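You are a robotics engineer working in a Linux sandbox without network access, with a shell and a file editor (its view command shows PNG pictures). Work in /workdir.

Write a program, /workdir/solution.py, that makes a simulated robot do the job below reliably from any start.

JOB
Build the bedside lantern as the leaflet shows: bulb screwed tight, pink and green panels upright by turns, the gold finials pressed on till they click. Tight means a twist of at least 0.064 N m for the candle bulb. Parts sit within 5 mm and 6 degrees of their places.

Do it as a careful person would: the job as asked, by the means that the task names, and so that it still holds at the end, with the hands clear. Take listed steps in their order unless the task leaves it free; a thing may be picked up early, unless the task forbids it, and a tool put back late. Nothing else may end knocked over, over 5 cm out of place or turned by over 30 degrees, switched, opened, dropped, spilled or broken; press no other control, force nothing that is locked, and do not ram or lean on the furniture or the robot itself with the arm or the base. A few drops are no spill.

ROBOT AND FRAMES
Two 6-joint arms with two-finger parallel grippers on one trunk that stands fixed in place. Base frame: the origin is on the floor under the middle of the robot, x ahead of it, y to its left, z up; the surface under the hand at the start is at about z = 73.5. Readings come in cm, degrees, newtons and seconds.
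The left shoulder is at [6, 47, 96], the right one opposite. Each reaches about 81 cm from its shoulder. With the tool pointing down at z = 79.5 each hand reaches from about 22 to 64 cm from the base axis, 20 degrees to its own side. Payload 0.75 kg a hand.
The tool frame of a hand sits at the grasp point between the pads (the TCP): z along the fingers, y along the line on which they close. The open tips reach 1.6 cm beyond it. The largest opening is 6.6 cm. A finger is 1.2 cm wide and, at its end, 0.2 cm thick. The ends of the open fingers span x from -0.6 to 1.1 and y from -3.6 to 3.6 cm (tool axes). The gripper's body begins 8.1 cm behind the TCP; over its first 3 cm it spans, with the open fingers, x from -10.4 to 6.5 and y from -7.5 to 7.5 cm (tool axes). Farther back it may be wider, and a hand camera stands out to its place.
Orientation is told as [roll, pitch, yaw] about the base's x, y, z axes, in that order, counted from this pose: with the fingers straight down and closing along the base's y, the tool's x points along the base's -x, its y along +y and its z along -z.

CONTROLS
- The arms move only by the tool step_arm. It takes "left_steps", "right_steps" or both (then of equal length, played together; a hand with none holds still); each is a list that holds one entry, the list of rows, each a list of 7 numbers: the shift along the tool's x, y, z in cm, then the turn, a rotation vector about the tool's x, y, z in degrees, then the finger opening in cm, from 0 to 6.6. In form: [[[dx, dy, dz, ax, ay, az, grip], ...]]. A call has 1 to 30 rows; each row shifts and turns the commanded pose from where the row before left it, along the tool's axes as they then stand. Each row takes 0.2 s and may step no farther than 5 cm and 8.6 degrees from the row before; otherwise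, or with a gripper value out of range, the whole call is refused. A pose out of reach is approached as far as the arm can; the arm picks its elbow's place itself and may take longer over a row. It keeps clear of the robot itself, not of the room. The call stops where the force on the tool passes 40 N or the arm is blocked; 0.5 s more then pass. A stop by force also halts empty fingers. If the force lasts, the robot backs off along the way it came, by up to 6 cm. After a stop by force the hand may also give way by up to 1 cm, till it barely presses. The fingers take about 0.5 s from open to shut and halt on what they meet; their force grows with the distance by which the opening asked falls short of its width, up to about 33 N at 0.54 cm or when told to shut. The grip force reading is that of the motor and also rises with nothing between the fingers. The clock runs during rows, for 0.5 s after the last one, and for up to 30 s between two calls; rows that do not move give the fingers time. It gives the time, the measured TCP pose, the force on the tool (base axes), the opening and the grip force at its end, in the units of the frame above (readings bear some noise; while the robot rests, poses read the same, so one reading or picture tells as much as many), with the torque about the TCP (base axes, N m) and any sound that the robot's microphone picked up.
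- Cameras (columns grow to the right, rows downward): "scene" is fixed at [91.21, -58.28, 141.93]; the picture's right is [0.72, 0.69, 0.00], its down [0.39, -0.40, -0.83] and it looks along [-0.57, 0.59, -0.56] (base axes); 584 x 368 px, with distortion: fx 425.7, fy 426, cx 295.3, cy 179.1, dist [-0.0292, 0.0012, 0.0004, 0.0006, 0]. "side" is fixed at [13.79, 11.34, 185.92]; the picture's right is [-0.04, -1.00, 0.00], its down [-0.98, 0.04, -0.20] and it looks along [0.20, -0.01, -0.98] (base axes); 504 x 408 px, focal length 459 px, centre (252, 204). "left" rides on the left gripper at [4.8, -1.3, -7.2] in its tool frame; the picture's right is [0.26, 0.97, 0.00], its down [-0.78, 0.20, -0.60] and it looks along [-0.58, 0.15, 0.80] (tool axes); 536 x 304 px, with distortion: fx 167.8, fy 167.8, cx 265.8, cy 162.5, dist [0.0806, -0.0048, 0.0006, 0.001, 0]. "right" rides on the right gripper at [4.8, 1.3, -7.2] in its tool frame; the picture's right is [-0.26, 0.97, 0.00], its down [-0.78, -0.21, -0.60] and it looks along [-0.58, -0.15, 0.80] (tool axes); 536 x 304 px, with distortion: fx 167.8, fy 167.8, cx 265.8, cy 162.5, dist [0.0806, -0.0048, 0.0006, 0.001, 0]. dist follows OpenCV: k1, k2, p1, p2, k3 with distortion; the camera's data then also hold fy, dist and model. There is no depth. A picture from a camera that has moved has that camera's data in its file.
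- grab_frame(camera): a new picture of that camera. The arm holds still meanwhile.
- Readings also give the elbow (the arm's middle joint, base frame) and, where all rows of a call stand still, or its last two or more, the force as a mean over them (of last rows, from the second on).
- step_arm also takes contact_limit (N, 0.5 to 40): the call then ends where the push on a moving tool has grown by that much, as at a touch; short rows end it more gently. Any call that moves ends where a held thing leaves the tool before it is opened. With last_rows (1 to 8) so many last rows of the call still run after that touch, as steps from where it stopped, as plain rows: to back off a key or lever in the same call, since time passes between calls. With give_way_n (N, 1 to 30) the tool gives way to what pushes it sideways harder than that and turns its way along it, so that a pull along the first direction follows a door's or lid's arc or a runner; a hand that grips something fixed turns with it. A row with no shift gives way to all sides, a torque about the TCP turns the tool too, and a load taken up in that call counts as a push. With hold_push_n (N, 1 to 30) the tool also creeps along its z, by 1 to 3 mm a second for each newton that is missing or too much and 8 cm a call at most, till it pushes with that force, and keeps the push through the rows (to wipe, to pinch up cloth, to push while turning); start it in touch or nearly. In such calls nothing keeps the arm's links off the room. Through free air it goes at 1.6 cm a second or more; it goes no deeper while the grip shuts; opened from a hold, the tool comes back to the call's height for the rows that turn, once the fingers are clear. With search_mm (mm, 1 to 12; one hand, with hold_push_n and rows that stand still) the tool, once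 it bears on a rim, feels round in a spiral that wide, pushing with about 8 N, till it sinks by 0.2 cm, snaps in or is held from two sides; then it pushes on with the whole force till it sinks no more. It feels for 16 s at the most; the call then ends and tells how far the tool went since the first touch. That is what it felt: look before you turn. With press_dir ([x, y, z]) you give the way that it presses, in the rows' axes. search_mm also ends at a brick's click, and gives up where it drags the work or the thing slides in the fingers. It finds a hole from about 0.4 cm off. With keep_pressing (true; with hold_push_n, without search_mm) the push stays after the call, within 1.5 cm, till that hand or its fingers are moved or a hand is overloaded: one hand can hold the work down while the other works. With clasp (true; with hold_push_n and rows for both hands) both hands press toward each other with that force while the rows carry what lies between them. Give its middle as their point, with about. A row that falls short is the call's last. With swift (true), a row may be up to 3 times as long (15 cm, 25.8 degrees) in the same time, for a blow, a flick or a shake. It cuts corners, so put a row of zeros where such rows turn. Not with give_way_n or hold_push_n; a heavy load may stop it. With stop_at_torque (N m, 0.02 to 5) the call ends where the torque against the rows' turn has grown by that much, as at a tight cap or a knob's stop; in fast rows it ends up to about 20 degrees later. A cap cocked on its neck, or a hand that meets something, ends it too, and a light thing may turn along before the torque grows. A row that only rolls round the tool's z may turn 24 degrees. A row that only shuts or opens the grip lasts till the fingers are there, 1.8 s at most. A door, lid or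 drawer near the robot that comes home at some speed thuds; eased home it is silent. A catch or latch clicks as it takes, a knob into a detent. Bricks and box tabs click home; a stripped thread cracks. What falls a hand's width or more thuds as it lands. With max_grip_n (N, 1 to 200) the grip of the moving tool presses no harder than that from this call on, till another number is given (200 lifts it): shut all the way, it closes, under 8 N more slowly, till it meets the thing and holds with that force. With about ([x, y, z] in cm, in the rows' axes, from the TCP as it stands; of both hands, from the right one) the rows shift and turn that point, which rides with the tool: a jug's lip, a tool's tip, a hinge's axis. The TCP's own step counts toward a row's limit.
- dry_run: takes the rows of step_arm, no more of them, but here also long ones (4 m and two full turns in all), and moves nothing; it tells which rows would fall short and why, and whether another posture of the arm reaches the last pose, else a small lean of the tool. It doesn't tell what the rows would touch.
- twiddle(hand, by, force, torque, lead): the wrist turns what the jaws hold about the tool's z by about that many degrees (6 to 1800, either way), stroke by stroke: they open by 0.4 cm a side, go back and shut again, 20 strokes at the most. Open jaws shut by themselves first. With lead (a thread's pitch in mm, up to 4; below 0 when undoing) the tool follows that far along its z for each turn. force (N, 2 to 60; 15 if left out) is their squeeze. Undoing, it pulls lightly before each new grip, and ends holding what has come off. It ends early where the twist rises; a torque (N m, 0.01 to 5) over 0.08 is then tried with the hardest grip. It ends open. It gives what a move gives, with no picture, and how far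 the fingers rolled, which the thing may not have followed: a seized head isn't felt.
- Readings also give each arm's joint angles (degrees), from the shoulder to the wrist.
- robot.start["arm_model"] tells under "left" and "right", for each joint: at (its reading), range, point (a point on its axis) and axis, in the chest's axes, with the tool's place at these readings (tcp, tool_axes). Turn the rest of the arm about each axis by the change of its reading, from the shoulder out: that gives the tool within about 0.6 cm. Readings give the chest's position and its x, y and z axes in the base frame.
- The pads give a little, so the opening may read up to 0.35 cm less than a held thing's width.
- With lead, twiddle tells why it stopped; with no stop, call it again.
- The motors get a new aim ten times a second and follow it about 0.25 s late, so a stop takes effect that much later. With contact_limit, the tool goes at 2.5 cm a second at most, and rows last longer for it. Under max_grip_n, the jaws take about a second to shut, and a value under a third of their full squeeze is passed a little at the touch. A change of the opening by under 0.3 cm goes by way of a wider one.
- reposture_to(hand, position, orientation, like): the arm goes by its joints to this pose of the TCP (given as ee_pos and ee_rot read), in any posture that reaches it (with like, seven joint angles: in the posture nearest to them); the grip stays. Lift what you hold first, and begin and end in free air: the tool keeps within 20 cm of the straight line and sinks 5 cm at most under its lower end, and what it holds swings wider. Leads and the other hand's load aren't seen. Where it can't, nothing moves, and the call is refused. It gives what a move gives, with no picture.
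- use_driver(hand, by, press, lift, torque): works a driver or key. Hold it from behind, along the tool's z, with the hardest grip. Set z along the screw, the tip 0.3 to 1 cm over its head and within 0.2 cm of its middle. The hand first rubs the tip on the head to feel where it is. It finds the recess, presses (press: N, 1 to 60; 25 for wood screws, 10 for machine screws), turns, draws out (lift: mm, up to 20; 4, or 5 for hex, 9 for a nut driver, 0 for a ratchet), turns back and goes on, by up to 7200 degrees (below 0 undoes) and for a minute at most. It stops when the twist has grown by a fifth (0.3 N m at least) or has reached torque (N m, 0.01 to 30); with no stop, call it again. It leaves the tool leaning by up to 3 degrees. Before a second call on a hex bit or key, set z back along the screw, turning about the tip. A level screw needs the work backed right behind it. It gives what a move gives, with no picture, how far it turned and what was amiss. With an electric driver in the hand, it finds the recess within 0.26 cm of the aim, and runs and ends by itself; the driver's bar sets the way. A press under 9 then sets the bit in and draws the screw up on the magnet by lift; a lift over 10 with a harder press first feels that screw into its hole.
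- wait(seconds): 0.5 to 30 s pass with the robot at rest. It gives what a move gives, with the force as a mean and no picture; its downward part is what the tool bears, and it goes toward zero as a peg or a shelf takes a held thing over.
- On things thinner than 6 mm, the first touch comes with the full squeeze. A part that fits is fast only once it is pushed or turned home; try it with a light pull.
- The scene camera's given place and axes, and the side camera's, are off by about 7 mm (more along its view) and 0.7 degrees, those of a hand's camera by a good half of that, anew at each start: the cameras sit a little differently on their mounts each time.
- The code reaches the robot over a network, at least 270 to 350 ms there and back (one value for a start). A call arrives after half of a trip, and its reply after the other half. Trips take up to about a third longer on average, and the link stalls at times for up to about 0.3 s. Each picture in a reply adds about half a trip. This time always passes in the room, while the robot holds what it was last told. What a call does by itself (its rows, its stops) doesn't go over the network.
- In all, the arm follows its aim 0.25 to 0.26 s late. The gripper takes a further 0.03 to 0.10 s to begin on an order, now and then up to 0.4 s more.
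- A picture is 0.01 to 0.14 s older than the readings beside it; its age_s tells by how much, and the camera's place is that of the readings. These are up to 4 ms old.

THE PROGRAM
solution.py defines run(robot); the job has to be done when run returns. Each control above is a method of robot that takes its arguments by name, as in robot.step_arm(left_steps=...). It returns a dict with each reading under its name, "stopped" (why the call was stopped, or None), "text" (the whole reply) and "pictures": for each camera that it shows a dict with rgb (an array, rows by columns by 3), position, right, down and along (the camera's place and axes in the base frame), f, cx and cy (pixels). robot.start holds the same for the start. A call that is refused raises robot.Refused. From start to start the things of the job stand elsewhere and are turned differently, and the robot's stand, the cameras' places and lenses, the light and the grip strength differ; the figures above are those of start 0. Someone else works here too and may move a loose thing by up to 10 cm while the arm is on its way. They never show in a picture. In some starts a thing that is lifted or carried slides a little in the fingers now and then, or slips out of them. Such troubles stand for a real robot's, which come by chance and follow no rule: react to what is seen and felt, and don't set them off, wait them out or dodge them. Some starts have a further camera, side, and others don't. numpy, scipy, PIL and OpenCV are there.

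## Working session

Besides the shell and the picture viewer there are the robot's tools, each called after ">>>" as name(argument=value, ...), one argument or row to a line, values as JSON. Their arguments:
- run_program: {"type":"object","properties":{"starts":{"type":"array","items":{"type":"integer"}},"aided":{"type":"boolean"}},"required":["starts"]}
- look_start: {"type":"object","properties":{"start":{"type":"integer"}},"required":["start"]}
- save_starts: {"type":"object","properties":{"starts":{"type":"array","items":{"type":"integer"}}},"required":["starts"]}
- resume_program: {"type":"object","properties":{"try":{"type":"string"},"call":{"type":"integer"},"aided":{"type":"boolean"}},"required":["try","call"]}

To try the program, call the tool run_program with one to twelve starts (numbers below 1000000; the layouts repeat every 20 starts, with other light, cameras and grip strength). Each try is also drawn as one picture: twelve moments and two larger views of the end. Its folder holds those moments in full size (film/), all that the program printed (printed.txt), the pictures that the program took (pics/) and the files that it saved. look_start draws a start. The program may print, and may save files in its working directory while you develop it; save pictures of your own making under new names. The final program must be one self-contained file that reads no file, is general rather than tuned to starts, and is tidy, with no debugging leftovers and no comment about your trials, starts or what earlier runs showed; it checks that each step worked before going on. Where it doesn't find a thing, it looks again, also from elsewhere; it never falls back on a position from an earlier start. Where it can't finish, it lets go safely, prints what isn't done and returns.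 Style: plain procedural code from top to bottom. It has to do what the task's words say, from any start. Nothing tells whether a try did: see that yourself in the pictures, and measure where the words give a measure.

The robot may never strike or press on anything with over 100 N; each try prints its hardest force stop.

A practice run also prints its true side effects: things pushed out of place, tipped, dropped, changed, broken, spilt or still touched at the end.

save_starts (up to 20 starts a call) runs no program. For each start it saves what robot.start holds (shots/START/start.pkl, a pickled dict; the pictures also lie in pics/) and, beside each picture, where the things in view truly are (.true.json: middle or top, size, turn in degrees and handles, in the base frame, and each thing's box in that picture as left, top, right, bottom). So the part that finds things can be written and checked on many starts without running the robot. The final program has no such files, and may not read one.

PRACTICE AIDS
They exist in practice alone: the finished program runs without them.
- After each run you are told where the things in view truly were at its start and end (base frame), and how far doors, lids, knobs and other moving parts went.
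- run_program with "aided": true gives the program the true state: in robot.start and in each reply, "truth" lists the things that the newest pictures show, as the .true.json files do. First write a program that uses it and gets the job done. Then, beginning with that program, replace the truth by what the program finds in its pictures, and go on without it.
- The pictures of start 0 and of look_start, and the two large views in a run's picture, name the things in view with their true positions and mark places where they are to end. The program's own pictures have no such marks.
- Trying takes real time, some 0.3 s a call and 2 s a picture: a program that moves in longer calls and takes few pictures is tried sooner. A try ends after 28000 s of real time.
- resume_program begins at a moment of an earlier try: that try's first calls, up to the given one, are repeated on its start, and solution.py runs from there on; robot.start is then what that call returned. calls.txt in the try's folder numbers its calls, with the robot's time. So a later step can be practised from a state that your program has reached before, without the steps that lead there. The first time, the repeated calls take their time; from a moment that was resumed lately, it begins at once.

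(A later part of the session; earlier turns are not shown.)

```bash
cd /workdir && paste <(grep -E '^(st|wait|again|fast|slow|dith)' runs/004_start2/printed.txt | sed -E 's/ t [0-9.]+ q \[[^]]*\]//; s/ dp.*F/ F/' | head -58) <(grep -E '^(st|wait|again|fast|slow|dith)' runs/004_start4/printed.txt | sed -E 's/.* e / /; s/ dp.*//'| head -58)
```

```text
wait e [-0.04  0.27  1.03  0.03 -0.16 -0.15] F [-3.8, 7.4, -1.2]	 [ 0.05  0.45  0.72  0.17 -0.05 -0.37]
st1 e [-0.14  0.14  1.12 -0.12 -0.28 -0.2 ] F [-5.0, 6.6, -0.9]	 [-0.07  0.24  0.88  0.02 -0.15 -0.34]
st1 e [-0.22  0.15  1.11 -0.19 -0.36 -0.34] F [-5.9, 8.7, -1.8]	 [-0.11  0.2   1.04 -0.16 -0.2  -0.23]
st1 e [-0.16  0.25  0.89 -0.2  -0.05 -0.24] F [-6.1, 8.8, -1.3]	 [-0.21  0.09  1.22 -0.15 -0.31 -0.4 ]
st1 e [-0.09  0.41  0.68 -0.33 -0.02 -0.23] F [-6.1, 9.3, -2.0]	 [-0.21  0.14  1.1  -0.22 -0.33 -0.45]
st1 e [-0.04  0.18  0.96 -0.33 -0.25 -0.24] F [-4.7, 7.6, -1.2]	 [-0.14  0.23  1.09 -0.24 -0.37  0.05]
st1 e [-0.13  0.2   0.98 -0.07 -0.14 -0.31] F [-5.1, 6.5, -1.5]	 [-0.22  0.19  1.07 -0.23 -0.33 -0.09]
st1 e [-0.12  0.06  1.29 -0.28 -0.38 -0.35] F [-5.0, 9.4, -2.0]	 [-0.14  0.11  1.2  -0.23 -0.56 -0.07]
st1 e [-0.22  0.57  0.45 -0.25  0.27  0.08] F [-6.0, 8.0, -1.3]	 [-0.16  0.49  0.75 -0.4   0.07 -0.15]
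wait e [-0.19  0.57  0.43 -0.2   0.21  0.01] F [-3.1, 5.2, 0.1]	 [-0.13  0.56  0.66 -0.14 -0.09 -0.14]
st-1 e [-0.07  0.84  0.29 -0.04 -0.13 -0.02] F [3.6, -3.5, 1.9]	 [-0.03  0.81  0.43  0.01  0.04  0.01]
st-1 e [0.06 1.09 0.06 0.05 0.08 0.16] F [1.0, -0.2, 0.4]	 [0.06 1.05 0.17 0.18 0.34 0.15]
st-1 e [ 0.15  1.25  0.46  0.22 -0.18  0.29] F [6.4, -7.3, 1.9]	 [0.1  1.2  0.11 0.36 0.19 0.23]
st-1 e [ 0.04  1.49  0.49 -0.12 -0.15  0.17] F [6.8, -8.6, 0.7]	 [ 0.18  1.49 -0.15 -0.02  0.19  0.32]
st-1 e [ 0.14  1.71  0.36  0.04 -0.09  0.32] F [5.6, -7.4, -1.4]	 [ 0.17  1.77 -0.05  0.12  0.31  0.44]
st-1 e [0.19 1.94 0.11 0.18 0.08 0.42] F [5.2, -7.2, -0.6]	 [ 0.19  1.99 -0.15  0.01  0.17  0.14]
st-1 e [ 0.23  1.84  0.55  0.12 -0.37  0.03] F [8.6, -11.1, 0.9]	 [ 0.09  2.19 -0.22  0.09  0.27  0.2 ]
st-1 e [ 0.1   2.07  0.26  0.27 -0.15 -0.04] F [4.3, -6.7, -0.9]	 [ 0.18  2.21 -0.28 -0.12  0.45  0.26]
st-1 e [ 0.04  2.18 -0.01  0.39  0.02 -0.05] F [8.1, -11.0, 0.5]	 [ 0.17  2.21 -0.33  0.09  0.57  0.41]
st-1 e [ 0.13  2.03  0.06 -0.07  0.04  0.05] F [8.8, -11.2, 0.1]	 [0.25 1.85 0.23 0.07 0.04 0.06]
st-1 e [0.22 2.06 0.03 0.02 0.29 0.2 ] F [8.5, -11.0, 1.2]	 [0.16 2.07 0.01 0.22 0.19 0.02]
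st-1 e [ 0.11  2.23 -0.13  0.23  0.34  0.23] F [4.3, -7.3, -0.9]	 [ 0.06  2.18 -0.19  0.34  0.29 -0.03]
wait e [ 0.11  2.11 -0.12  0.15  0.39  0.24] F [5.8, -7.8, 0.0]	 [ 0.04  1.93  0.04  0.12  0.27 -0.03]
st1 e [ 0.    1.84  0.14 -0.    0.26  0.09] F [5.6, -8.1, -0.4]	 [-0.06  1.68  0.26 -0.03  0.16 -0.18]
st1 e [-0.12  1.52  0.47 -0.09  0.02 -0.09] F [4.6, -5.6, -0.1]	 [-0.14  1.41  0.52 -0.26 -0.05 -0.29]
st1 e [-0.15  1.28  0.64  0.06  0.03 -0.1 ] F [-2.9, 4.1, -4.1]	 [-0.14  1.18  0.61 -0.18 -0.02 -0.17]
st1 e [-0.23  1.03  0.83 -0.09 -0.06 -0.24] F [-3.1, 4.5, -2.2]	 [-0.19  0.94  0.57 -0.24  0.18  0.02]
st1 e [-0.15  0.75  0.91 -0.19 -0.24 -0.2 ] F [-4.1, 5.7, -3.2]	 [-0.13  0.7   0.76 -0.39  0.08  0.03]
st1 e [-0.24  0.47  0.95  0.08 -0.2  -0.28] F [-5.5, 8.1, -2.8]	 [-0.2   0.48  0.94 -0.25 -0.08 -0.11]
st1 e [-0.27  0.27  1.01 -0.01 -0.3  -0.47] F [-4.7, 6.8, -1.2]	 [-0.13  0.33  0.97 -0.34 -0.19 -0.1 ]
st1 e [-0.14  0.26  0.9  -0.13 -0.19 -0.29] F [-5.9, 8.5, -1.7]	 [-0.19  0.33  0.75 -0.32 -0.01 -0.12]
st1 e [-0.2   0.41  0.72 -0.2   0.11 -0.21] F [-5.7, 7.1, -1.5]	 [-0.07  0.38  0.78 -0.44 -0.1  -0.06]
st1 e [-0.11  0.34  0.86 -0.35 -0.11 -0.18] F [-5.2, 7.2, -1.4]	 [-0.15  0.33  0.88  0.01 -0.12 -0.24]
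wait e [-0.02  0.38  0.78 -0.29 -0.15 -0.18] F [-4.5, 5.3, -0.1]	 [-0.12  0.42  0.67  0.01  0.   -0.21]
fast1 e [-0.01  0.29  0.77 -0.26  0.15 -0.34] F [-6.1, 9.5, -1.4]	 [ 0.09  0.07  1.52 -0.3  -0.67 -0.15]
again e [-0.01  0.41  0.65 -0.26  0.15 -0.33] F [-6.3, 8.5, -1.2]	 [ 0.09  0.12  1.39 -0.3  -0.59 -0.14]
fast-1 e [ 0.15  2.36 -0.42  0.07  0.65  0.11] F [8.1, -10.4, 0.9]	 [0.09 1.97 0.03 0.17 0.28 0.25]
again e [ 0.16  2.22 -0.22 -0.09  0.47  0.14] F [7.9, -10.2, 0.6]	 [0.02 1.88 0.16 0.23 0.17 0.28]
fast1 e [-0.06  0.16  1.12 -0.09 -0.32 -0.29] F [-6.3, 9.4, -1.1]	 [-0.01  0.32  0.88 -0.13 -0.17 -0.15]
again e [-0.06  0.29  0.88 -0.   -0.15 -0.3 ] F [-6.3, 9.0, -2.4]	 [-0.01  0.45  0.56  0.03  0.13 -0.14]
fast-1 e [-0.02  2.31 -0.27  0.32  0.37  0.03] F [7.6, -11.2, 0.6]	 [0.   1.8  0.22 0.28 0.11 0.16]
again e [-0.02  2.18 -0.19  0.16  0.3   0.04] F [9.0, -11.2, 0.4]	 [-0.    1.83  0.19  0.22  0.19  0.06]
slow1 e [-0.22  0.14  1.09 -0.16 -0.34 -0.15] F [-7.4, 8.9, -1.9]	 [-0.23  0.21  1.14 -0.03 -0.48 -0.28]
again e [-0.19  0.17  1.04 -0.16 -0.31 -0.22] F [-4.9, 7.8, -0.8]	 [-0.22  0.25  1.05 -0.03 -0.43 -0.26]
slow-1 e [ 0.15  2.37 -0.39  0.21  0.59  0.11] F [8.6, -11.5, 1.5]	 [ 0.1   2.17 -0.15  0.24  0.33 -0.04]
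again e [ 0.17  2.28 -0.25  0.13  0.49  0.13] F [6.9, -11.1, 0.9]	 [ 0.09  2.18 -0.2   0.1   0.4  -0.05]
slow1 e [-0.13  0.34  0.84 -0.27 -0.12 -0.16] F [-7.3, 9.0, -1.6]	 [-0.01 -0.03  1.45 -0.37 -0.55 -0.03]
again e [-0.12  0.38  0.77 -0.27 -0.09 -0.15] F [-5.3, 9.1, -1.7]	 [-0.01  0.1   1.23 -0.29 -0.4  -0.04]
slow-1 e [ 0.09  1.98  0.17  0.27 -0.02 -0.05] F [6.2, -9.3, -1.0]	 [ 0.14  2.01  0.05  0.2  -0.    0.2 ]
again e [ 0.1   1.95  0.17  0.21  0.09 -0.05] F [1.5, -4.3, -2.2]	 [0.11 2.   0.05 0.06 0.03 0.19]
dither e [ 0.09  1.16  0.49  0.12  0.   -0.02] F [-2.8, 2.2, -1.9]	 [ 0.08  1.06  0.33 -0.06  0.36  0.38]
dither e [-0.09  1.21  0.54 -0.11 -0.12 -0.19] F [-0.4, 0.3, -0.7]	 [-0.18  1.21  0.61 -0.04 -0.14 -0.29]
```

```bash
cd /workdir && ls && cat mk.sh && cat src/p1.py src/p2.py
```

```text
D.pkl
ba.py
dev.py
e1.py
ex2.py
ex3.py
fg.py
fg2.py
fr.py
g1.pkl
g1.py
geo.py
head0.py
kin.py
mk.sh
mod.py
par.pkl
pics
rec.py
runs
shots
solution.py
src
start0
t.py
t1.pkl
t1.py
t2.py
t3.py
t4.py
util.py
v
#!/bin/bash
# dev build: parts + optional experiment + recorder
cd /workdir; cat src/p[0-9].py $1 rec.py > solution.py; python -c "import ast;ast.parse(open('solution.py').read())"
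"""Builds the bedside lantern: bulb, posts, pink panels, green panels, crown, finials.

Lengths are in cm and poses are 4 x 4 matrices in the robot's base frame.  One Kalman filter
holds the poses of all things and the errors of the arms and cameras; every picture corrects it
by matching the outlines of solid models to the colour edges that it shows.
"""
import itertools

import cv2
import numpy as np
from scipy.spatial import ConvexHull
from scipy.spatial.transform import Rotation

# ---------------------------------------------------------------- poses

X, Y, Z = np.eye(3)
DEG = np.pi / 180


def shift(x=0.0, y=0.0, z=0.0):
    pose = np.eye(4)
    pose[:3, 3] = x, y, z
    return pose


def turn(vector):
    """Pose that turns by a rotation vector given in radians."""
    pose = np.eye(4)
    pose[:3, :3] = cv2.Rodrigues(np.asarray(vector, float))[0]
    return pose


def spin(degrees):
    return turn(Z * degrees * DEG)


def pitch(degrees):
    return turn(Y * degrees * DEG)


def inverse(pose):
    return np.linalg.inv(pose)


def apply(pose, points):
    return np.asarray(points, float) @ pose[:3, :3].T + pose[:3, 3]


def rotation_of(pose):
    return Rotation.from_matrix(pose[:3, :3]).as_rotvec()


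def heading(vector):
    return np.arctan2(vector[1], vector[0]) / DEG


def length(vectors):
    return np.linalg.norm(vectors, axis=-1)


def unit(vectors):
    return vectors / (length(vectors)[..., None] + 1e-12)


# ---------------------------------------------------------------- arms

SIDES = ("left", "right")
SIGN = {"left": -1, "right": 1}
SHOULDER = {"left": np.array([6.0, 47, 96]), "right": np.array([6.0, -47, 96])}
LINKS = np.array([[0, 0, 0], [5.955, 0, 30], [0, 0, 30], [0, 0, 0], [0, 0, 0], [0, 0, 20]])
LINK_MASS = np.array([0, 0.8, 0.7, 0, 0, 0.9])
DOWN = np.diag([-1.0, 1, -1, 1])


def chain(side, angles):
    """Tool pose at these joint angles, each joint's twist, and the weight that turns each joint."""
    pose, axes, points = shift(*SHOULDER[side]), [], []
    for angle, axis, link in zip(angles, [Z * SIGN[side], Y, Y, Z * SIGN[side], Y, Z * SIGN[side]], LINKS):
        axes.append(pose[:3, :3] @ axis)
        points.append(pose[:3, 3])
        pose = pose @ turn(axis * angle) @ shift(*link)
    axes, points = np.array(axes), np.array(points)
    middles = (points + np.vstack([points[1:], pose[:3, 3]])) / 2
    levers = np.array([LINK_MASS[k:] @ (middles[k:] - points[k]) for k in range(6)])
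    load = (np.cross(levers, -Z) * axes).sum(1) / 100
    return pose, np.hstack([np.cross(points, axes), axes]).T, load


def joints_for(side, pose):
    """Joint angles that put the tool at this pose, elbow up."""
    upper, fore, bend = length(LINKS[1]), LINKS[2, 2], np.arctan2(LINKS[1, 0], LINKS[1, 2])
    wrist = apply(pose, -LINKS[5]) - SHOULDER[side]
    reach = length(wrist)
    rise = np.arccos(np.clip((upper ** 2 + reach ** 2 - fore ** 2) / (2 * upper * reach), -1, 1))
    elbow = np.arccos(np.clip((reach ** 2 - upper ** 2 - fore ** 2) / (2 * upper * fore), -1, 1)) + bend
    waist, lift = heading(wrist) * DEG, np.arccos(wrist[2] / reach) - rise - bend
    rest = (turn(Z * waist) @ turn(Y * (lift + elbow))).T @ pose
    roll, twist = np.arctan2(rest[1, 2], rest[0, 2]), np.arctan2(rest[2, 1], -rest[2, 0])
    sign = SIGN[side]
    return np.array([sign * waist, lift, elbow, sign * roll, np.arccos(np.clip(rest[2, 2], -1, 1)), sign * twist])


def read_pose(reply, side):
    pose = shift(*reply[side + "_ee_pos"])
    pose[:3, :3] = Rotation.from_euler("xyz", reply[side + "_ee_rot"], degrees=True).as_matrix()
    return pose @ DOWN


# ---------------------------------------------------------------- shapes

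COLOURS = {"red": (115, 25, 22), "teal": (85, 100, 93), "wood": (175, 135, 80), "cream": (195, 170, 110),
           "gold": (115, 85, 20), "white": (195, 192, 180), "pink": (150, 110, 108), "green": (120, 125, 75),
           "steel": (80, 88, 82), "black": (12, 12, 11), "other": (110, 105, 95)}
COLOUR_INDEX = {name: k for k, name in enumerate(COLOURS)}
CHROMA = np.array([[1, -1, 0], [0, 1, -1], [0.12, 0.12, 0.12]], np.float32)
PALETTE = np.array(list(COLOURS.values()), np.float32) @ CHROMA.T

MAT_TOP = 74.4
MAT_HALF = np.array([15.1, 42.6])
RING = 8.0
CORNERS = [spin(60 * k) @ shift(RING) for k in range(6)]
SLOTS = [spin(60 * k + 30) @ shift(RING * np.cos(30 * DEG)) @ spin(90) for k in range(6)]


def solid(colour, points, traced=True):
    """A convex piece: its faces, and samples of its edges with the normals of the two faces at each."""
    hull = ConvexHull(points)
    samples = []
    for face, (corners, neighbours) in enumerate(zip(hull.simplices, hull.neighbors)):
        for k, other in enumerate(neighbours):
            normals = hull.equations[[face, other], :3]
            if face < other and normals[0] @ normals[1] < 0.99999:
                start, end = points[np.delete(corners, k)]
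                count = int(length(end - start) / 0.6) + 1
                step = (end - start) / count
                along = start + (np.arange(count)[:, None] + 0.5) * step
                samples.append(np.hstack([along, np.tile([*step, *normals.ravel()], (count, 1))]))
    return {"colour": COLOUR_INDEX[colour], "faces": np.unique(hull.equations.round(6), axis=0),
            "edges": np.vstack(samples) if traced else np.zeros((0, 12)), "points": points,
            "cloud": np.vstack([points, np.vstack(samples)[:, :3]])}


def lathe(colour, profile, at=np.eye(4), sides=20, traced=True):
    angles = np.arange(sides) * 2 * np.pi / sides
    points = [[radius * np.cos(a), radius * np.sin(a), z] for radius, z in profile for a in angles]
    return solid(colour, apply(at, points), traced)


def block(colour, half_x, half_y, low, high, at=np.eye(4), traced=True):
    corners = list(itertools.product((-half_x, half_x), (-half_y, half_y), (low, high)))
    return solid(colour, apply(at, corners), traced)


def finger(sign):
    """A finger, with its pad in the plane y = 0."""
    tip = np.array([[0.682, 0.06, 1.835], [-0.262, 0.002, 1.667], [1.441, 1.781, -2], [-1.591, 0.373, -2],
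                    [1.441, 0.373, -2], [-0.8, 1.781, -2]])
    root = np.array([[x, y, z] for x in (-1.8, 1.7) for y, z in ((0.5, -2), (1.8, -2), (2.7, -3), (3.4, -6), (0.5, -6))])
    return [solid("black", tip * [1, sign, 1]), solid("black", root * [1, sign, 1], False)]


def panel(colour):
    return [block("red", 2.93, 0.21, 0, 13.5),
            *[block(colour, 2.5, 0.005, 1.2, 12.9, shift(0, y)) for y in (-0.21, 0.21)]]


def shape(solids):
    points = np.vstack([piece["points"] for piece in solids])
    cloud = np.vstack([piece["cloud"] for piece in solids])
    cloud = cloud[np.unique((cloud / 0.5).round(), axis=0, return_index=True)[1]]
    return {"solids": solids, "edges": np.vstack([piece["edges"] for piece in solids]),
            "piece": np.concatenate([np.full(len(piece["edges"]), k) for k, piece in enumerate(solids)]),
            "points": points, "cloud": cloud, "low": points.min(0), "high": points.max(0)}


SHAPES = {kind: shape(solids) for kind, solids in {
    "mat": [block("teal", *MAT_HALF, -0.01, 0), block("cream", *(MAT_HALF + 1), -0.3, -0.01, traced=False),
            block("wood", *(MAT_HALF + [3, 15]), -2, -0.3, traced=False)],
    "base": [lathe("red", [(10.33, 0), (10.33, 1.86), (10.17, 2)], sides=6),
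             lathe("white", [(1.34, 2), (1.34, 5.4)]), lathe("white", [(1.61, 2), (1.61, 3.3)]),
             *[lathe("red", [(0.92, 2), (0.92, 3.97)], corner) for corner in CORNERS],
             *[block("red", 3.1, 0.8, 2, 3.4, slot) for slot in SLOTS]],
    "crown": [*[lathe("red", [(1.08, 0.6), (1.08, 1.08)], corner) for corner in CORNERS],
              *[block("red", 3.6, 0.64, 0.85, 0.92, slot) for slot in SLOTS],
              *[block("red", 7.5, 0.33, 0.68, 0.78, spin(60 * k)) for k in range(3)],
              lathe("red", [(1.2, 0), (1.2, 1.1)]), lathe("red", [(0.8, 1), (0.8, 3)]),
              lathe("red", [(1.19, 3.1), (1.19, 3.3), (0.5, 3.97)])],
    "post": [lathe("red", [(0.42, 0), (0.42, 2)]), lathe("red", [(0.7, 1.96), (0.7, 13.76)]),
             lathe("red", [(0.32, 13.5), (0.32, 15.63), (0.08, 16.06)]),
             lathe("gold", [(0.73, 2.7), (0.73, 3.05)]), lathe("gold", [(0.73, 12.65), (0.73, 13.03)])],
    "cup": [lathe("wood", [(1.06, 0), (1.06, 1.6)])],
    "pink": panel("pink"),
    "green": panel("green"),
    "stand": [block("wood", 2.47, 0.86, 0, 1.32)],
    "finial": [lathe("gold", [(0.81, 0), (0.81, 1.3)]), lathe("gold", [(0.89, 1.28), (0.66, 1.72), (0.08, 2.3)])],
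    "bulb": [lathe("steel", [(0.62, 0), (0.62, 2.2)]),
             lathe("white", [(0.97, 2.2), (1.77, 4.2), (1.77, 5.8), (0.81, 8.2), (0.1, 8.85)])],
    "ring": [lathe("wood", [(1.45, 0), (1.45, 1.4)])],
    "finger-": finger(-1),
    "finger+": finger(1),
}.items()}
```

```bash
cd /workdir && cat src/p3.py src/p4.py
```

```text
# ---------------------------------------------------------------- what is known

STATE_SIZE = 6 * 64
known = {}      # the filter: "mean" and "cov" of the corrections to all poses
things = {}     # name -> kind, parent, pose in the parent, and place in the filter
arms = {}       # side -> joint readings, commanded pose, opening and what the hand holds


def declare(name, spread, kind=None, parent=None, pose=np.eye(4)):
    """Enters a thing into the filter, or enters it anew; spread is 3 x cm and 3 x degrees."""
    slot = things[name]["slot"] if name in things else slice(6 * len(things), 6 * len(things) + 6)
    things[name] = {"kind": kind, "parent": parent, "pose": pose, "slot": slot}
    known["mean"][slot] = known["cov"][slot] = known["cov"][:, slot] = 0
    loosen(name, spread)


def loosen(name, spread):
    slot = things[name]["slot"]
    known["cov"][slot, slot] += np.diag(spread) ** 2


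def joint_errors(side, load):
    offset, flex, play = (known["mean"][things[f"{side} {what}"]["slot"]] for what in ("offset", "flex", "play"))
    return (offset + flex * load + play) * DEG


def locate(name):
    """True pose of a thing or hand, and how its twist follows from the filter's state."""
    if name is None:
        return np.eye(4), np.zeros((6, STATE_SIZE))
    if name in SIDES:
        angles = arms[name]["angles"]
        load = chain(name, angles)[2]
        pose, twists, _ = chain(name, angles + joint_errors(name, load))
        jacobian = np.zeros((6, STATE_SIZE))
        for what, gain in (("offset", 1), ("flex", load), ("play", 1)):
            jacobian[:, things[f"{name} {what}"]["slot"]] = twists * gain * DEG
        return pose, jacobian
    thing = things[name]
    pose, jacobian = locate(thing["parent"])
    change = known["mean"][thing["slot"]]
    pose = pose @ thing["pose"] @ shift(*change[:3])
    axes = pose[:3, :3]
    jacobian[:, thing["slot"]] = np.block([[axes, np.cross(pose[:3, 3], axes.T).T * DEG], [0 * axes, axes * DEG]])
    return pose @ turn(change[3:] * DEG), jacobian


def pose_of(name):
    return locate(name)[0]


def bodies():
    return [name for name, thing in things.items() if thing["kind"]]


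# ---------------------------------------------------------------- pictures

def camera_pose(picture):
    pose = shift(*picture["position"])
    pose[:3, :3] = np.transpose([picture["right"], picture["down"], picture["along"]])
    return pose


def project(picture, eye, points):
    """Pixels of these points, and which of them lie in the picture."""
    local = apply(inverse(eye), points)
    depth = np.maximum(local[..., 2], 1e-3)
    x, y = np.clip(local[..., 0] / depth, -2.2, 2.2), np.clip(local[..., 1] / depth, -2.2, 2.2)
    k1, k2, p1, p2, _ = picture["dist"] if picture.get("dist") is not None else np.zeros(5)
    r2 = x * x + y * y
    gain = 1 + k1 * r2 + k2 * r2 * r2
    u = picture["f"] * (x * gain + 2 * p1 * x * y + p2 * (r2 + 2 * x * x)) + picture["cx"]
    v = picture.get("fy", picture["f"]) * (y * gain + p1 * (r2 + 2 * y * y) + 2 * p2 * x * y) + picture["cy"]
    height, width = picture["rgb"].shape[:2]
    inside = (local[..., 2] > 1) & (u > 2) & (u < width - 3) & (v > 2) & (v < height - 3)
    return np.stack([u, v], -1).astype(np.float32), inside


def sample(image, pixels):
    return cv2.remap(image, pixels[..., 0], pixels[..., 1], cv2.INTER_CUBIC, borderMode=cv2.BORDER_REPLICATE)


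def cast(origin, targets, poses):
    """For rays from origin through targets: where each first meets a body (1 at the target), and its colour."""
    nearest = np.full(len(targets), np.inf)
    colour = np.full(len(targets), COLOUR_INDEX["other"])
    for name, pose in poses.items():
        model = SHAPES[things[name]["kind"]]
        start = apply(inverse(pose), origin)
        rays = (targets - origin) @ pose[:3, :3] + 1e-12
        ends = (model["low"] - start) / rays, (model["high"] - start) / rays
        close = np.flatnonzero(np.minimum(*ends).max(1) <= np.maximum(*ends).min(1))
        for piece in model["solids"] if len(close) else ():
            slope = rays[close] @ piece["faces"][:, :3].T + 1e-12
            reach = -(piece["faces"] @ [*start, 1]) / slope
            enter, leave = np.where(slope < 0, reach, -np.inf).max(1), np.where(slope > 0, reach, np.inf).min(1)
            hit = (enter < leave) & (enter > 0) & (enter < nearest[close])
            nearest[close[hit]], colour[close[hit]] = enter[hit], piece["colour"]
    return nearest, colour


def outlines(picture, eye, names):
    """Samples of the outlines that the named bodies should show, with the colour step across each."""
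    poses = {name: pose_of(name) for name in bodies()} | picture.get("carried", {})
    origin, columns = eye[:3, 3], []
    for k, name in enumerate(names):
        model, pose = SHAPES[things[name]["kind"]], poses[name]
        point, step, first, second = np.split(model["edges"], 4, axis=1)
        ray = point - apply(inverse(pose), origin)
        rim = (ray * first).sum(1) * (ray * second).sum(1) < 0
        rim[rim] = project(picture, eye, apply(pose, point[rim]))[1]
        across = np.cross(step[rim], unit(ray[rim]))
        normal = unit(across * np.sign((across * (first + second)[rim]).sum(1))[:, None])
        colour = np.array([piece["colour"] for piece in model["solids"]])[model["piece"][rim]]
        columns.append((np.full(rim.sum(), k), point[rim], normal, length(across), colour,
                        apply(pose, point[rim]), normal @ pose[:3, :3].T))
    owner, point, normal, span, colour, world, outward = (np.concatenate(column) for column in zip(*columns))
    pixel = 0.01 / (length(project(picture, eye, world + 0.01 * outward)[0] - project(picture, eye, world)[0]) + 1e-6)
    probes = world + np.array([-0.8, 0.8, -2.4, 2.4])[:, None, None] * outward * pixel[:, None]
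    depth, seen = (result.reshape(4, -1) for result in cast(origin, probes.reshape(-1, 3), poses))
    behind = (depth - 1) * length(world - origin)
    step = PALETTE[seen[0]] - PALETTE[seen[1]]
    keep = (seen[0] == colour) & (behind[0] > -1.5) & (behind[1] > -0.6) & (length(step) > 30)
    weight = np.minimum(span / pixel, 4) / 4 * np.where((seen[0] == seen[2]) & (seen[1] == seen[3]), 1, 0.25)
    edges = {"owner": owner, "point": point, "normal": normal, "pixel": pixel, "weight": weight,
             "step": step / (length(step)[:, None] ** 2 + 1e-6), "inner": seen[0], "outer": seen[1]}
    return {key: value[keep] for key, value in edges.items()}


def place_edges(edges, names, camera):
    """The samples as they now lie, and how a change of the state would shift each across its outline."""
    eye, eye_jacobian = locate(camera)
    poses, jacobians = (np.array(column) for column in zip(*map(locate, names)))
    poses = poses[edges["owner"]]
    world = np.einsum("nij,nj->ni", poses[:, :3, :3], edges["point"]) + poses[:, :3, 3]
    outward = np.einsum("nij,nj->ni", poses[:, :3, :3], edges["normal"])
    levers = np.hstack([outward, np.cross(world, outward)]) / edges["pixel"][:, None]
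    rows = np.zeros((len(world), STATE_SIZE))
    for k, jacobian in enumerate(jacobians):
        rows[edges["owner"] == k] = levers[edges["owner"] == k] @ (jacobian - eye_jacobian)
    return eye, world, outward * edges["pixel"][:, None], rows


def seek_edges(picture, eye, world, outward, step, radius):
    """How many pixels outward of each sample its colour step lies, and whether there is one."""
    offsets = np.linspace(-1, 1, 33) * radius[:, None]
    half = np.maximum(0.8, radius / 12)[:, None]
    inner, outer = (sample(picture["chroma"], project(picture, eye, world[:, None] + at[..., None] * outward[:, None])[0])
                    for at in (offsets - half, offsets + half))
    response = np.einsum("nsc,nc->ns", inner - outer, step)
    peaks = np.zeros_like(response)
    peaks[:, 1:-1] = response[:, 1:-1] * (response[:, 1:-1] >= np.maximum(response[:, :-2], response[:, 2:]))
    peaks /= 0.25 + np.maximum(inner[..., 2], outer[..., 2]) / 48
    best = np.argmax(np.minimum(peaks, 0.3 + 0.2 * peaks) * np.exp(-0.7 * np.linspace(-1, 1, 33) ** 2), 1)
    index = np.arange(len(world))
    return offsets[index, best], peaks[index, best] > 0.1


def correct(picture, camera, names):
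    """Corrects the filter by a picture, seeking the outlines widely at first and then ever more narrowly."""
    prior, cov = known["mean"].copy(), known["cov"]
    drift = np.inf
    for scale in (2.5, 1.6, 1.0, 0.6, 0.35, 0.2, 0, 0, 0):
        if drift > 1.5:
            edges, drift = outlines(picture, pose_of(camera), names), 0
        if len(edges["owner"]) == 0:
            return {}
        eye, world, outward, rows = place_edges(edges, names, camera)
        used = np.flatnonzero(abs(rows).sum(0) * np.diag(cov) > 0)
        rows, gain = rows[:, used], cov[:, used]
        radius = np.clip(scale * np.sqrt(abs((rows @ gain[used]) * rows).sum(1)), 2.5, 36)
        offset, found = seek_edges(picture, eye, world, outward, edges["step"], radius)
        target, miss = offset + rows @ (known["mean"] - prior)[used], offset
        for softness in (0.6, 0.35, 0.25):
            weight = found * edges["weight"] / ((softness * radius) ** 2 + miss ** 2) / 2
            information = rows.T @ (rows * weight[:, None])
            mix = gain @ np.linalg.inv(np.eye(len(used)) + information @ gain[used])
            change = mix @ (rows.T @ (weight * target))
            miss = target - rows @ change[used]
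        known["mean"] = prior + change
        moved = np.percentile(abs(miss - offset), 99)
        drift += moved
        if radius.max() == 2.5 and moved < 0.25:
            break
    cov = cov - mix @ information @ gain.T
    known["cov"] = (cov + cov.T) / 2
    edges["miss"], edges["found"] = miss, found
    good = edges["weight"] * found * (abs(miss) < 1.2)
    due, met = (np.bincount(edges["owner"], amount, len(names)) for amount in (edges["weight"], good))
    known["edges"] = edges, names
    return {name: (due[k], met[k] / due[k]) for k, name in enumerate(names) if due[k] > 0}


def prepare(picture):
    """Adds the colour differences to a picture, scaled by the brightness around each pixel."""
    rgb = cv2.GaussianBlur(picture["rgb"].astype(np.float32), (0, 0), 0.5)
    return {**picture, "chroma": rgb @ CHROMA.T}


def take_readings(reply):
    for side in SIDES:
        arm = arms[side]
        arm["read"] = read_pose(reply, side)
        arm["opening"] = reply[side + "_opening"]
        arm["force"] = np.array(reply[side + "_contact_force"])
        set_angles(side, joints_for(side, arm["read"]))
        for sign, mark in ((-1, "-"), (1, "+")):
            things[f"{side} finger{mark}"]["pose"] = shift(0, sign * arm["opening"] / 2)


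def set_angles(side, angles):
    """Takes new joint readings; the play that was measured in the joints fades as they move."""
    arm, slot = arms[side], things[side + " play"]["slot"]
    kept = np.exp(-abs(angles - arm.get("angles", angles)).max() / (FADE * DEG))
    arm["angles"] = angles
    known["mean"][slot] *= kept
    known["cov"][slot] *= kept
    known["cov"][:, slot] *= kept
    loosen(side + " play", PLAY * np.sqrt(1 - kept ** 2))


PLAY = np.array([0.15, 0.15, 0.15, 0.2, 0.2, 0.2])
FADE = 10


def set_up(start):
    things.clear()
    known.update(mean=np.zeros(STATE_SIZE), cov=np.zeros((STATE_SIZE, STATE_SIZE)))
    for side in SIDES:
        arms[side] = {"held": None, "grip": 6.6, "way": np.ones(6), "trim": np.zeros((2, 6))}
        declare(side + " offset", [0.6, 0.6, 0.8, 2, 2, 3])
        declare(side + " flex", [0, 0.5, 0.5, 2, 2, 0])
        declare(side + " play", PLAY)
        mount = inverse(read_pose(start, side)) @ camera_pose(start["pictures"][side])
        declare(side + " camera", [0.35, 0.35, 0.45, 0.4, 0.4, 0.4], parent=side, pose=mount)
        for mark in "-+":
            declare(f"{side} finger{mark}", [0, 0.02, 0, 0, 0, 0], "finger" + mark, side)
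    for name, picture in start["pictures"].items():
        if name not in SIDES:
            declare(name + " camera", [0.7, 0.7, 1.5, 0.7, 0.7, 0.7], pose=camera_pose(picture))
    take_readings(start)


# ---------------------------------------------------------------- finding things

CELL = 0.4
GRID = np.stack(np.meshgrid(np.arange(6, 84, CELL), np.arange(-80, 80, CELL), indexing="ij"), -1)


def ring_of(radius, z, count=8, phase=0):
    angles = phase * DEG + np.arange(count) * 2 * np.pi / count
    return np.stack([radius * np.cos(angles), radius * np.sin(angles), np.full(count, z)], 1)


def frame_of(margin):
    half_x, half_y = MAT_HALF + margin
    return np.array([[sign * half_x, y, 0] for sign in (-1, 1) for y in np.linspace(-40, 40, 14)]
                    + [[x, sign * half_y, 0] for sign in (-1, 1) for x in np.linspace(-13, 13, 9)])


def paper_probes(colour):
    face = np.array([[x, 0, z] for x in (-1.8, 0, 1.8) for z in (3, 6, 9, 12)])
    rim = np.array([[x, 0, z] for x in (-2.7, 2.7) for z in (3, 6, 9, 12)] + [[x, 0, 13.2] for x in (-2, 0, 2)])
    return [(colour, 1, face), ("red", 0.5, rim), ("red", -0.5, rim * [1.45, 1, 1])]


# For each kind: a colour, whether it is due (+) or not (-), and the points where that holds.
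PROBES = {
    "mat": [("teal", 0.5, frame_of(-0.6)), ("teal", 0.5, frame_of(-2)),
            ("teal", -0.5, frame_of(0.6)), ("teal", -0.5, frame_of(2))],
    "base": [("red", 0.5, ring_of(9.6, 2, 6)), ("red", 0.5, ring_of(4.5, 2, 6)), ("red", -0.5, ring_of(10, 2, 6, 30)),
             ("white", 0.5, ring_of(1, 5))],
    "crown": [("red", 0.5, ring_of(8.5, 1, 6)), ("red", 0.5, ring_of(6.9, 1, 6, 30)),
              ("red", -0.5, ring_of(4.4, 1, 6, 30)), ("red", -0.5, ring_of(8.6, 1, 6, 30))],
    "pink": paper_probes("pink"),
    "green": paper_probes("green"),
    "post": [("red", 1, np.array([[0, 0, z] for z in (4, 6, 8, 10, 12)])),
             ("red", -0.7, np.vstack([ring_of(1.6, z) for z in (4, 8, 12)]))],
    "bulb": [("white", 1, np.vstack([ring_of(0.7, z, 4) for z in (4.5, 6, 7.5)])),
             ("white", -1, np.vstack([ring_of(3.2, z) for z in (4.5, 6)]))],
    "ring": [("wood", 1, ring_of(1.1, 1.5)), ("wood", -0.6, ring_of(0.2, 1.5, 3)), ("wood", -0.4, ring_of(2.2, 1.5))],
    "finial": [("gold", 1, np.vstack([ring_of(0.4, z, 4) for z in (0.5, 1.5)])), ("gold", -1, ring_of(1.9, 1))],
}
YAWS = {"mat": np.arange(-15, 15.1, 1.5), "base": np.arange(0, 60, 4), "crown": np.arange(0, 60, 4),
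        "pink": np.arange(0, 180, 10), "green": np.arange(0, 180, 10)}


def ramp(value, low, high):
    return np.clip((value - low) / (high - low), 0, 1)


def colour_map(picture, colour):
    """How surely each pixel has this colour."""
    warm, yellow, light = np.moveaxis(picture["chroma"], -1, 0)
    total = light / CHROMA[2, 0] + 30
    warm, yellow = warm / total, yellow / total
    if colour == "teal":
        return ramp(warm, -0.005, -0.025) * ramp(yellow, 0.1, 0.07)
    if colour == "red":
        return ramp(warm - 1.2 * yellow, 0.015, 0.05)
    if colour == "pink":
        return ramp(warm - 1.2 * yellow, 0.015, 0.05) * ramp(warm, 0.26, 0.18)
    if colour == "green":
        return ramp(yellow, 0.06, 0.09) * ramp(warm, 0.035, 0.015)
    if colour == "white":
        return ramp(abs(warm), 0.04, 0.02) * ramp(yellow, 0.07, 0.045) * ramp(total, 300, 420)
    if colour == "wood":
        return ramp(yellow, 0.08, 0.11) * ramp(warm, 0.05, 0.08) * ramp(warm, 0.25, 0.2)
    return ramp(yellow - 0.5 * warm, 0.09, 0.14) * ramp(warm, -0.02, 0.02)


def unexplained(picture):
    """Mask of the pixels that show neither a known body nor the black robot."""
    mask = (picture["chroma"][..., 2] > 8).astype(np.float32)
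    for name, pose in ({name: pose_of(name) for name in bodies()} | picture["carried"]).items():
        for piece in SHAPES[things[name]["kind"]]["solids"] if name != "mat" else ():
            pixels, inside = project(picture, picture["eye"], apply(pose, piece["points"]))
            if inside.any():
                cv2.fillConvexPoly(mask, cv2.convexHull(pixels.round().astype(np.int32)), 0)
    return cv2.erode(mask, np.ones((3, 3)))


def score_map(kind, pictures, rests):
    """For each cell of the table: how well the colours agree with this kind there, and in which of these poses."""
    masks = [unexplained(picture) for picture in pictures]
    colours = {colour for colour, _, _ in PROBES[kind]}
    maps = [{colour: np.dstack([colour_map(picture, colour) * mask, mask]) for colour in colours}
            for picture, mask in zip(pictures, masks)]
    layers, scores = {}, []
    for rest in rests:
        score = np.zeros(GRID.shape[:2], np.float32)
        for colour, weight, points in PROBES[kind]:
            for x, y, z in apply(rest, points):
                level = round(2 * z) / 2
                if (colour, level) not in layers:
                    plane = np.dstack([GRID, np.full(GRID.shape[:2], MAT_TOP + level)])
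                    total = np.array([0.1, 0.6], np.float32)
                    for picture, images in zip(pictures, maps):
                        pixels, inside = project(picture, picture["eye"], plane)
                        total = total + sample(images[colour], pixels) * inside[..., None]
                    layers[colour, level] = total[..., 0] / total[..., 1]
                score += weight / len(points) * np.roll(layers[colour, level], (-round(x / CELL), -round(y / CELL)), (0, 1))
        scores.append(score)
    return np.max(scores, 0), np.argmax(scores, 0)


def proposals(kind, pictures, rests, count):
    """The likeliest poses of things of this kind, best first."""
    score, choice = score_map(kind, pictures, rests)
    found = []
    for _ in range(count):
        cell = np.unravel_index(np.argmax(score), score.shape)
        found.append((score[cell], shift(*GRID[cell], MAT_TOP) @ rests[choice[cell]]))
        score[length(GRID - GRID[cell]) < max(2.0, SHAPES[kind]["high"][0])] = -9
    return found
```

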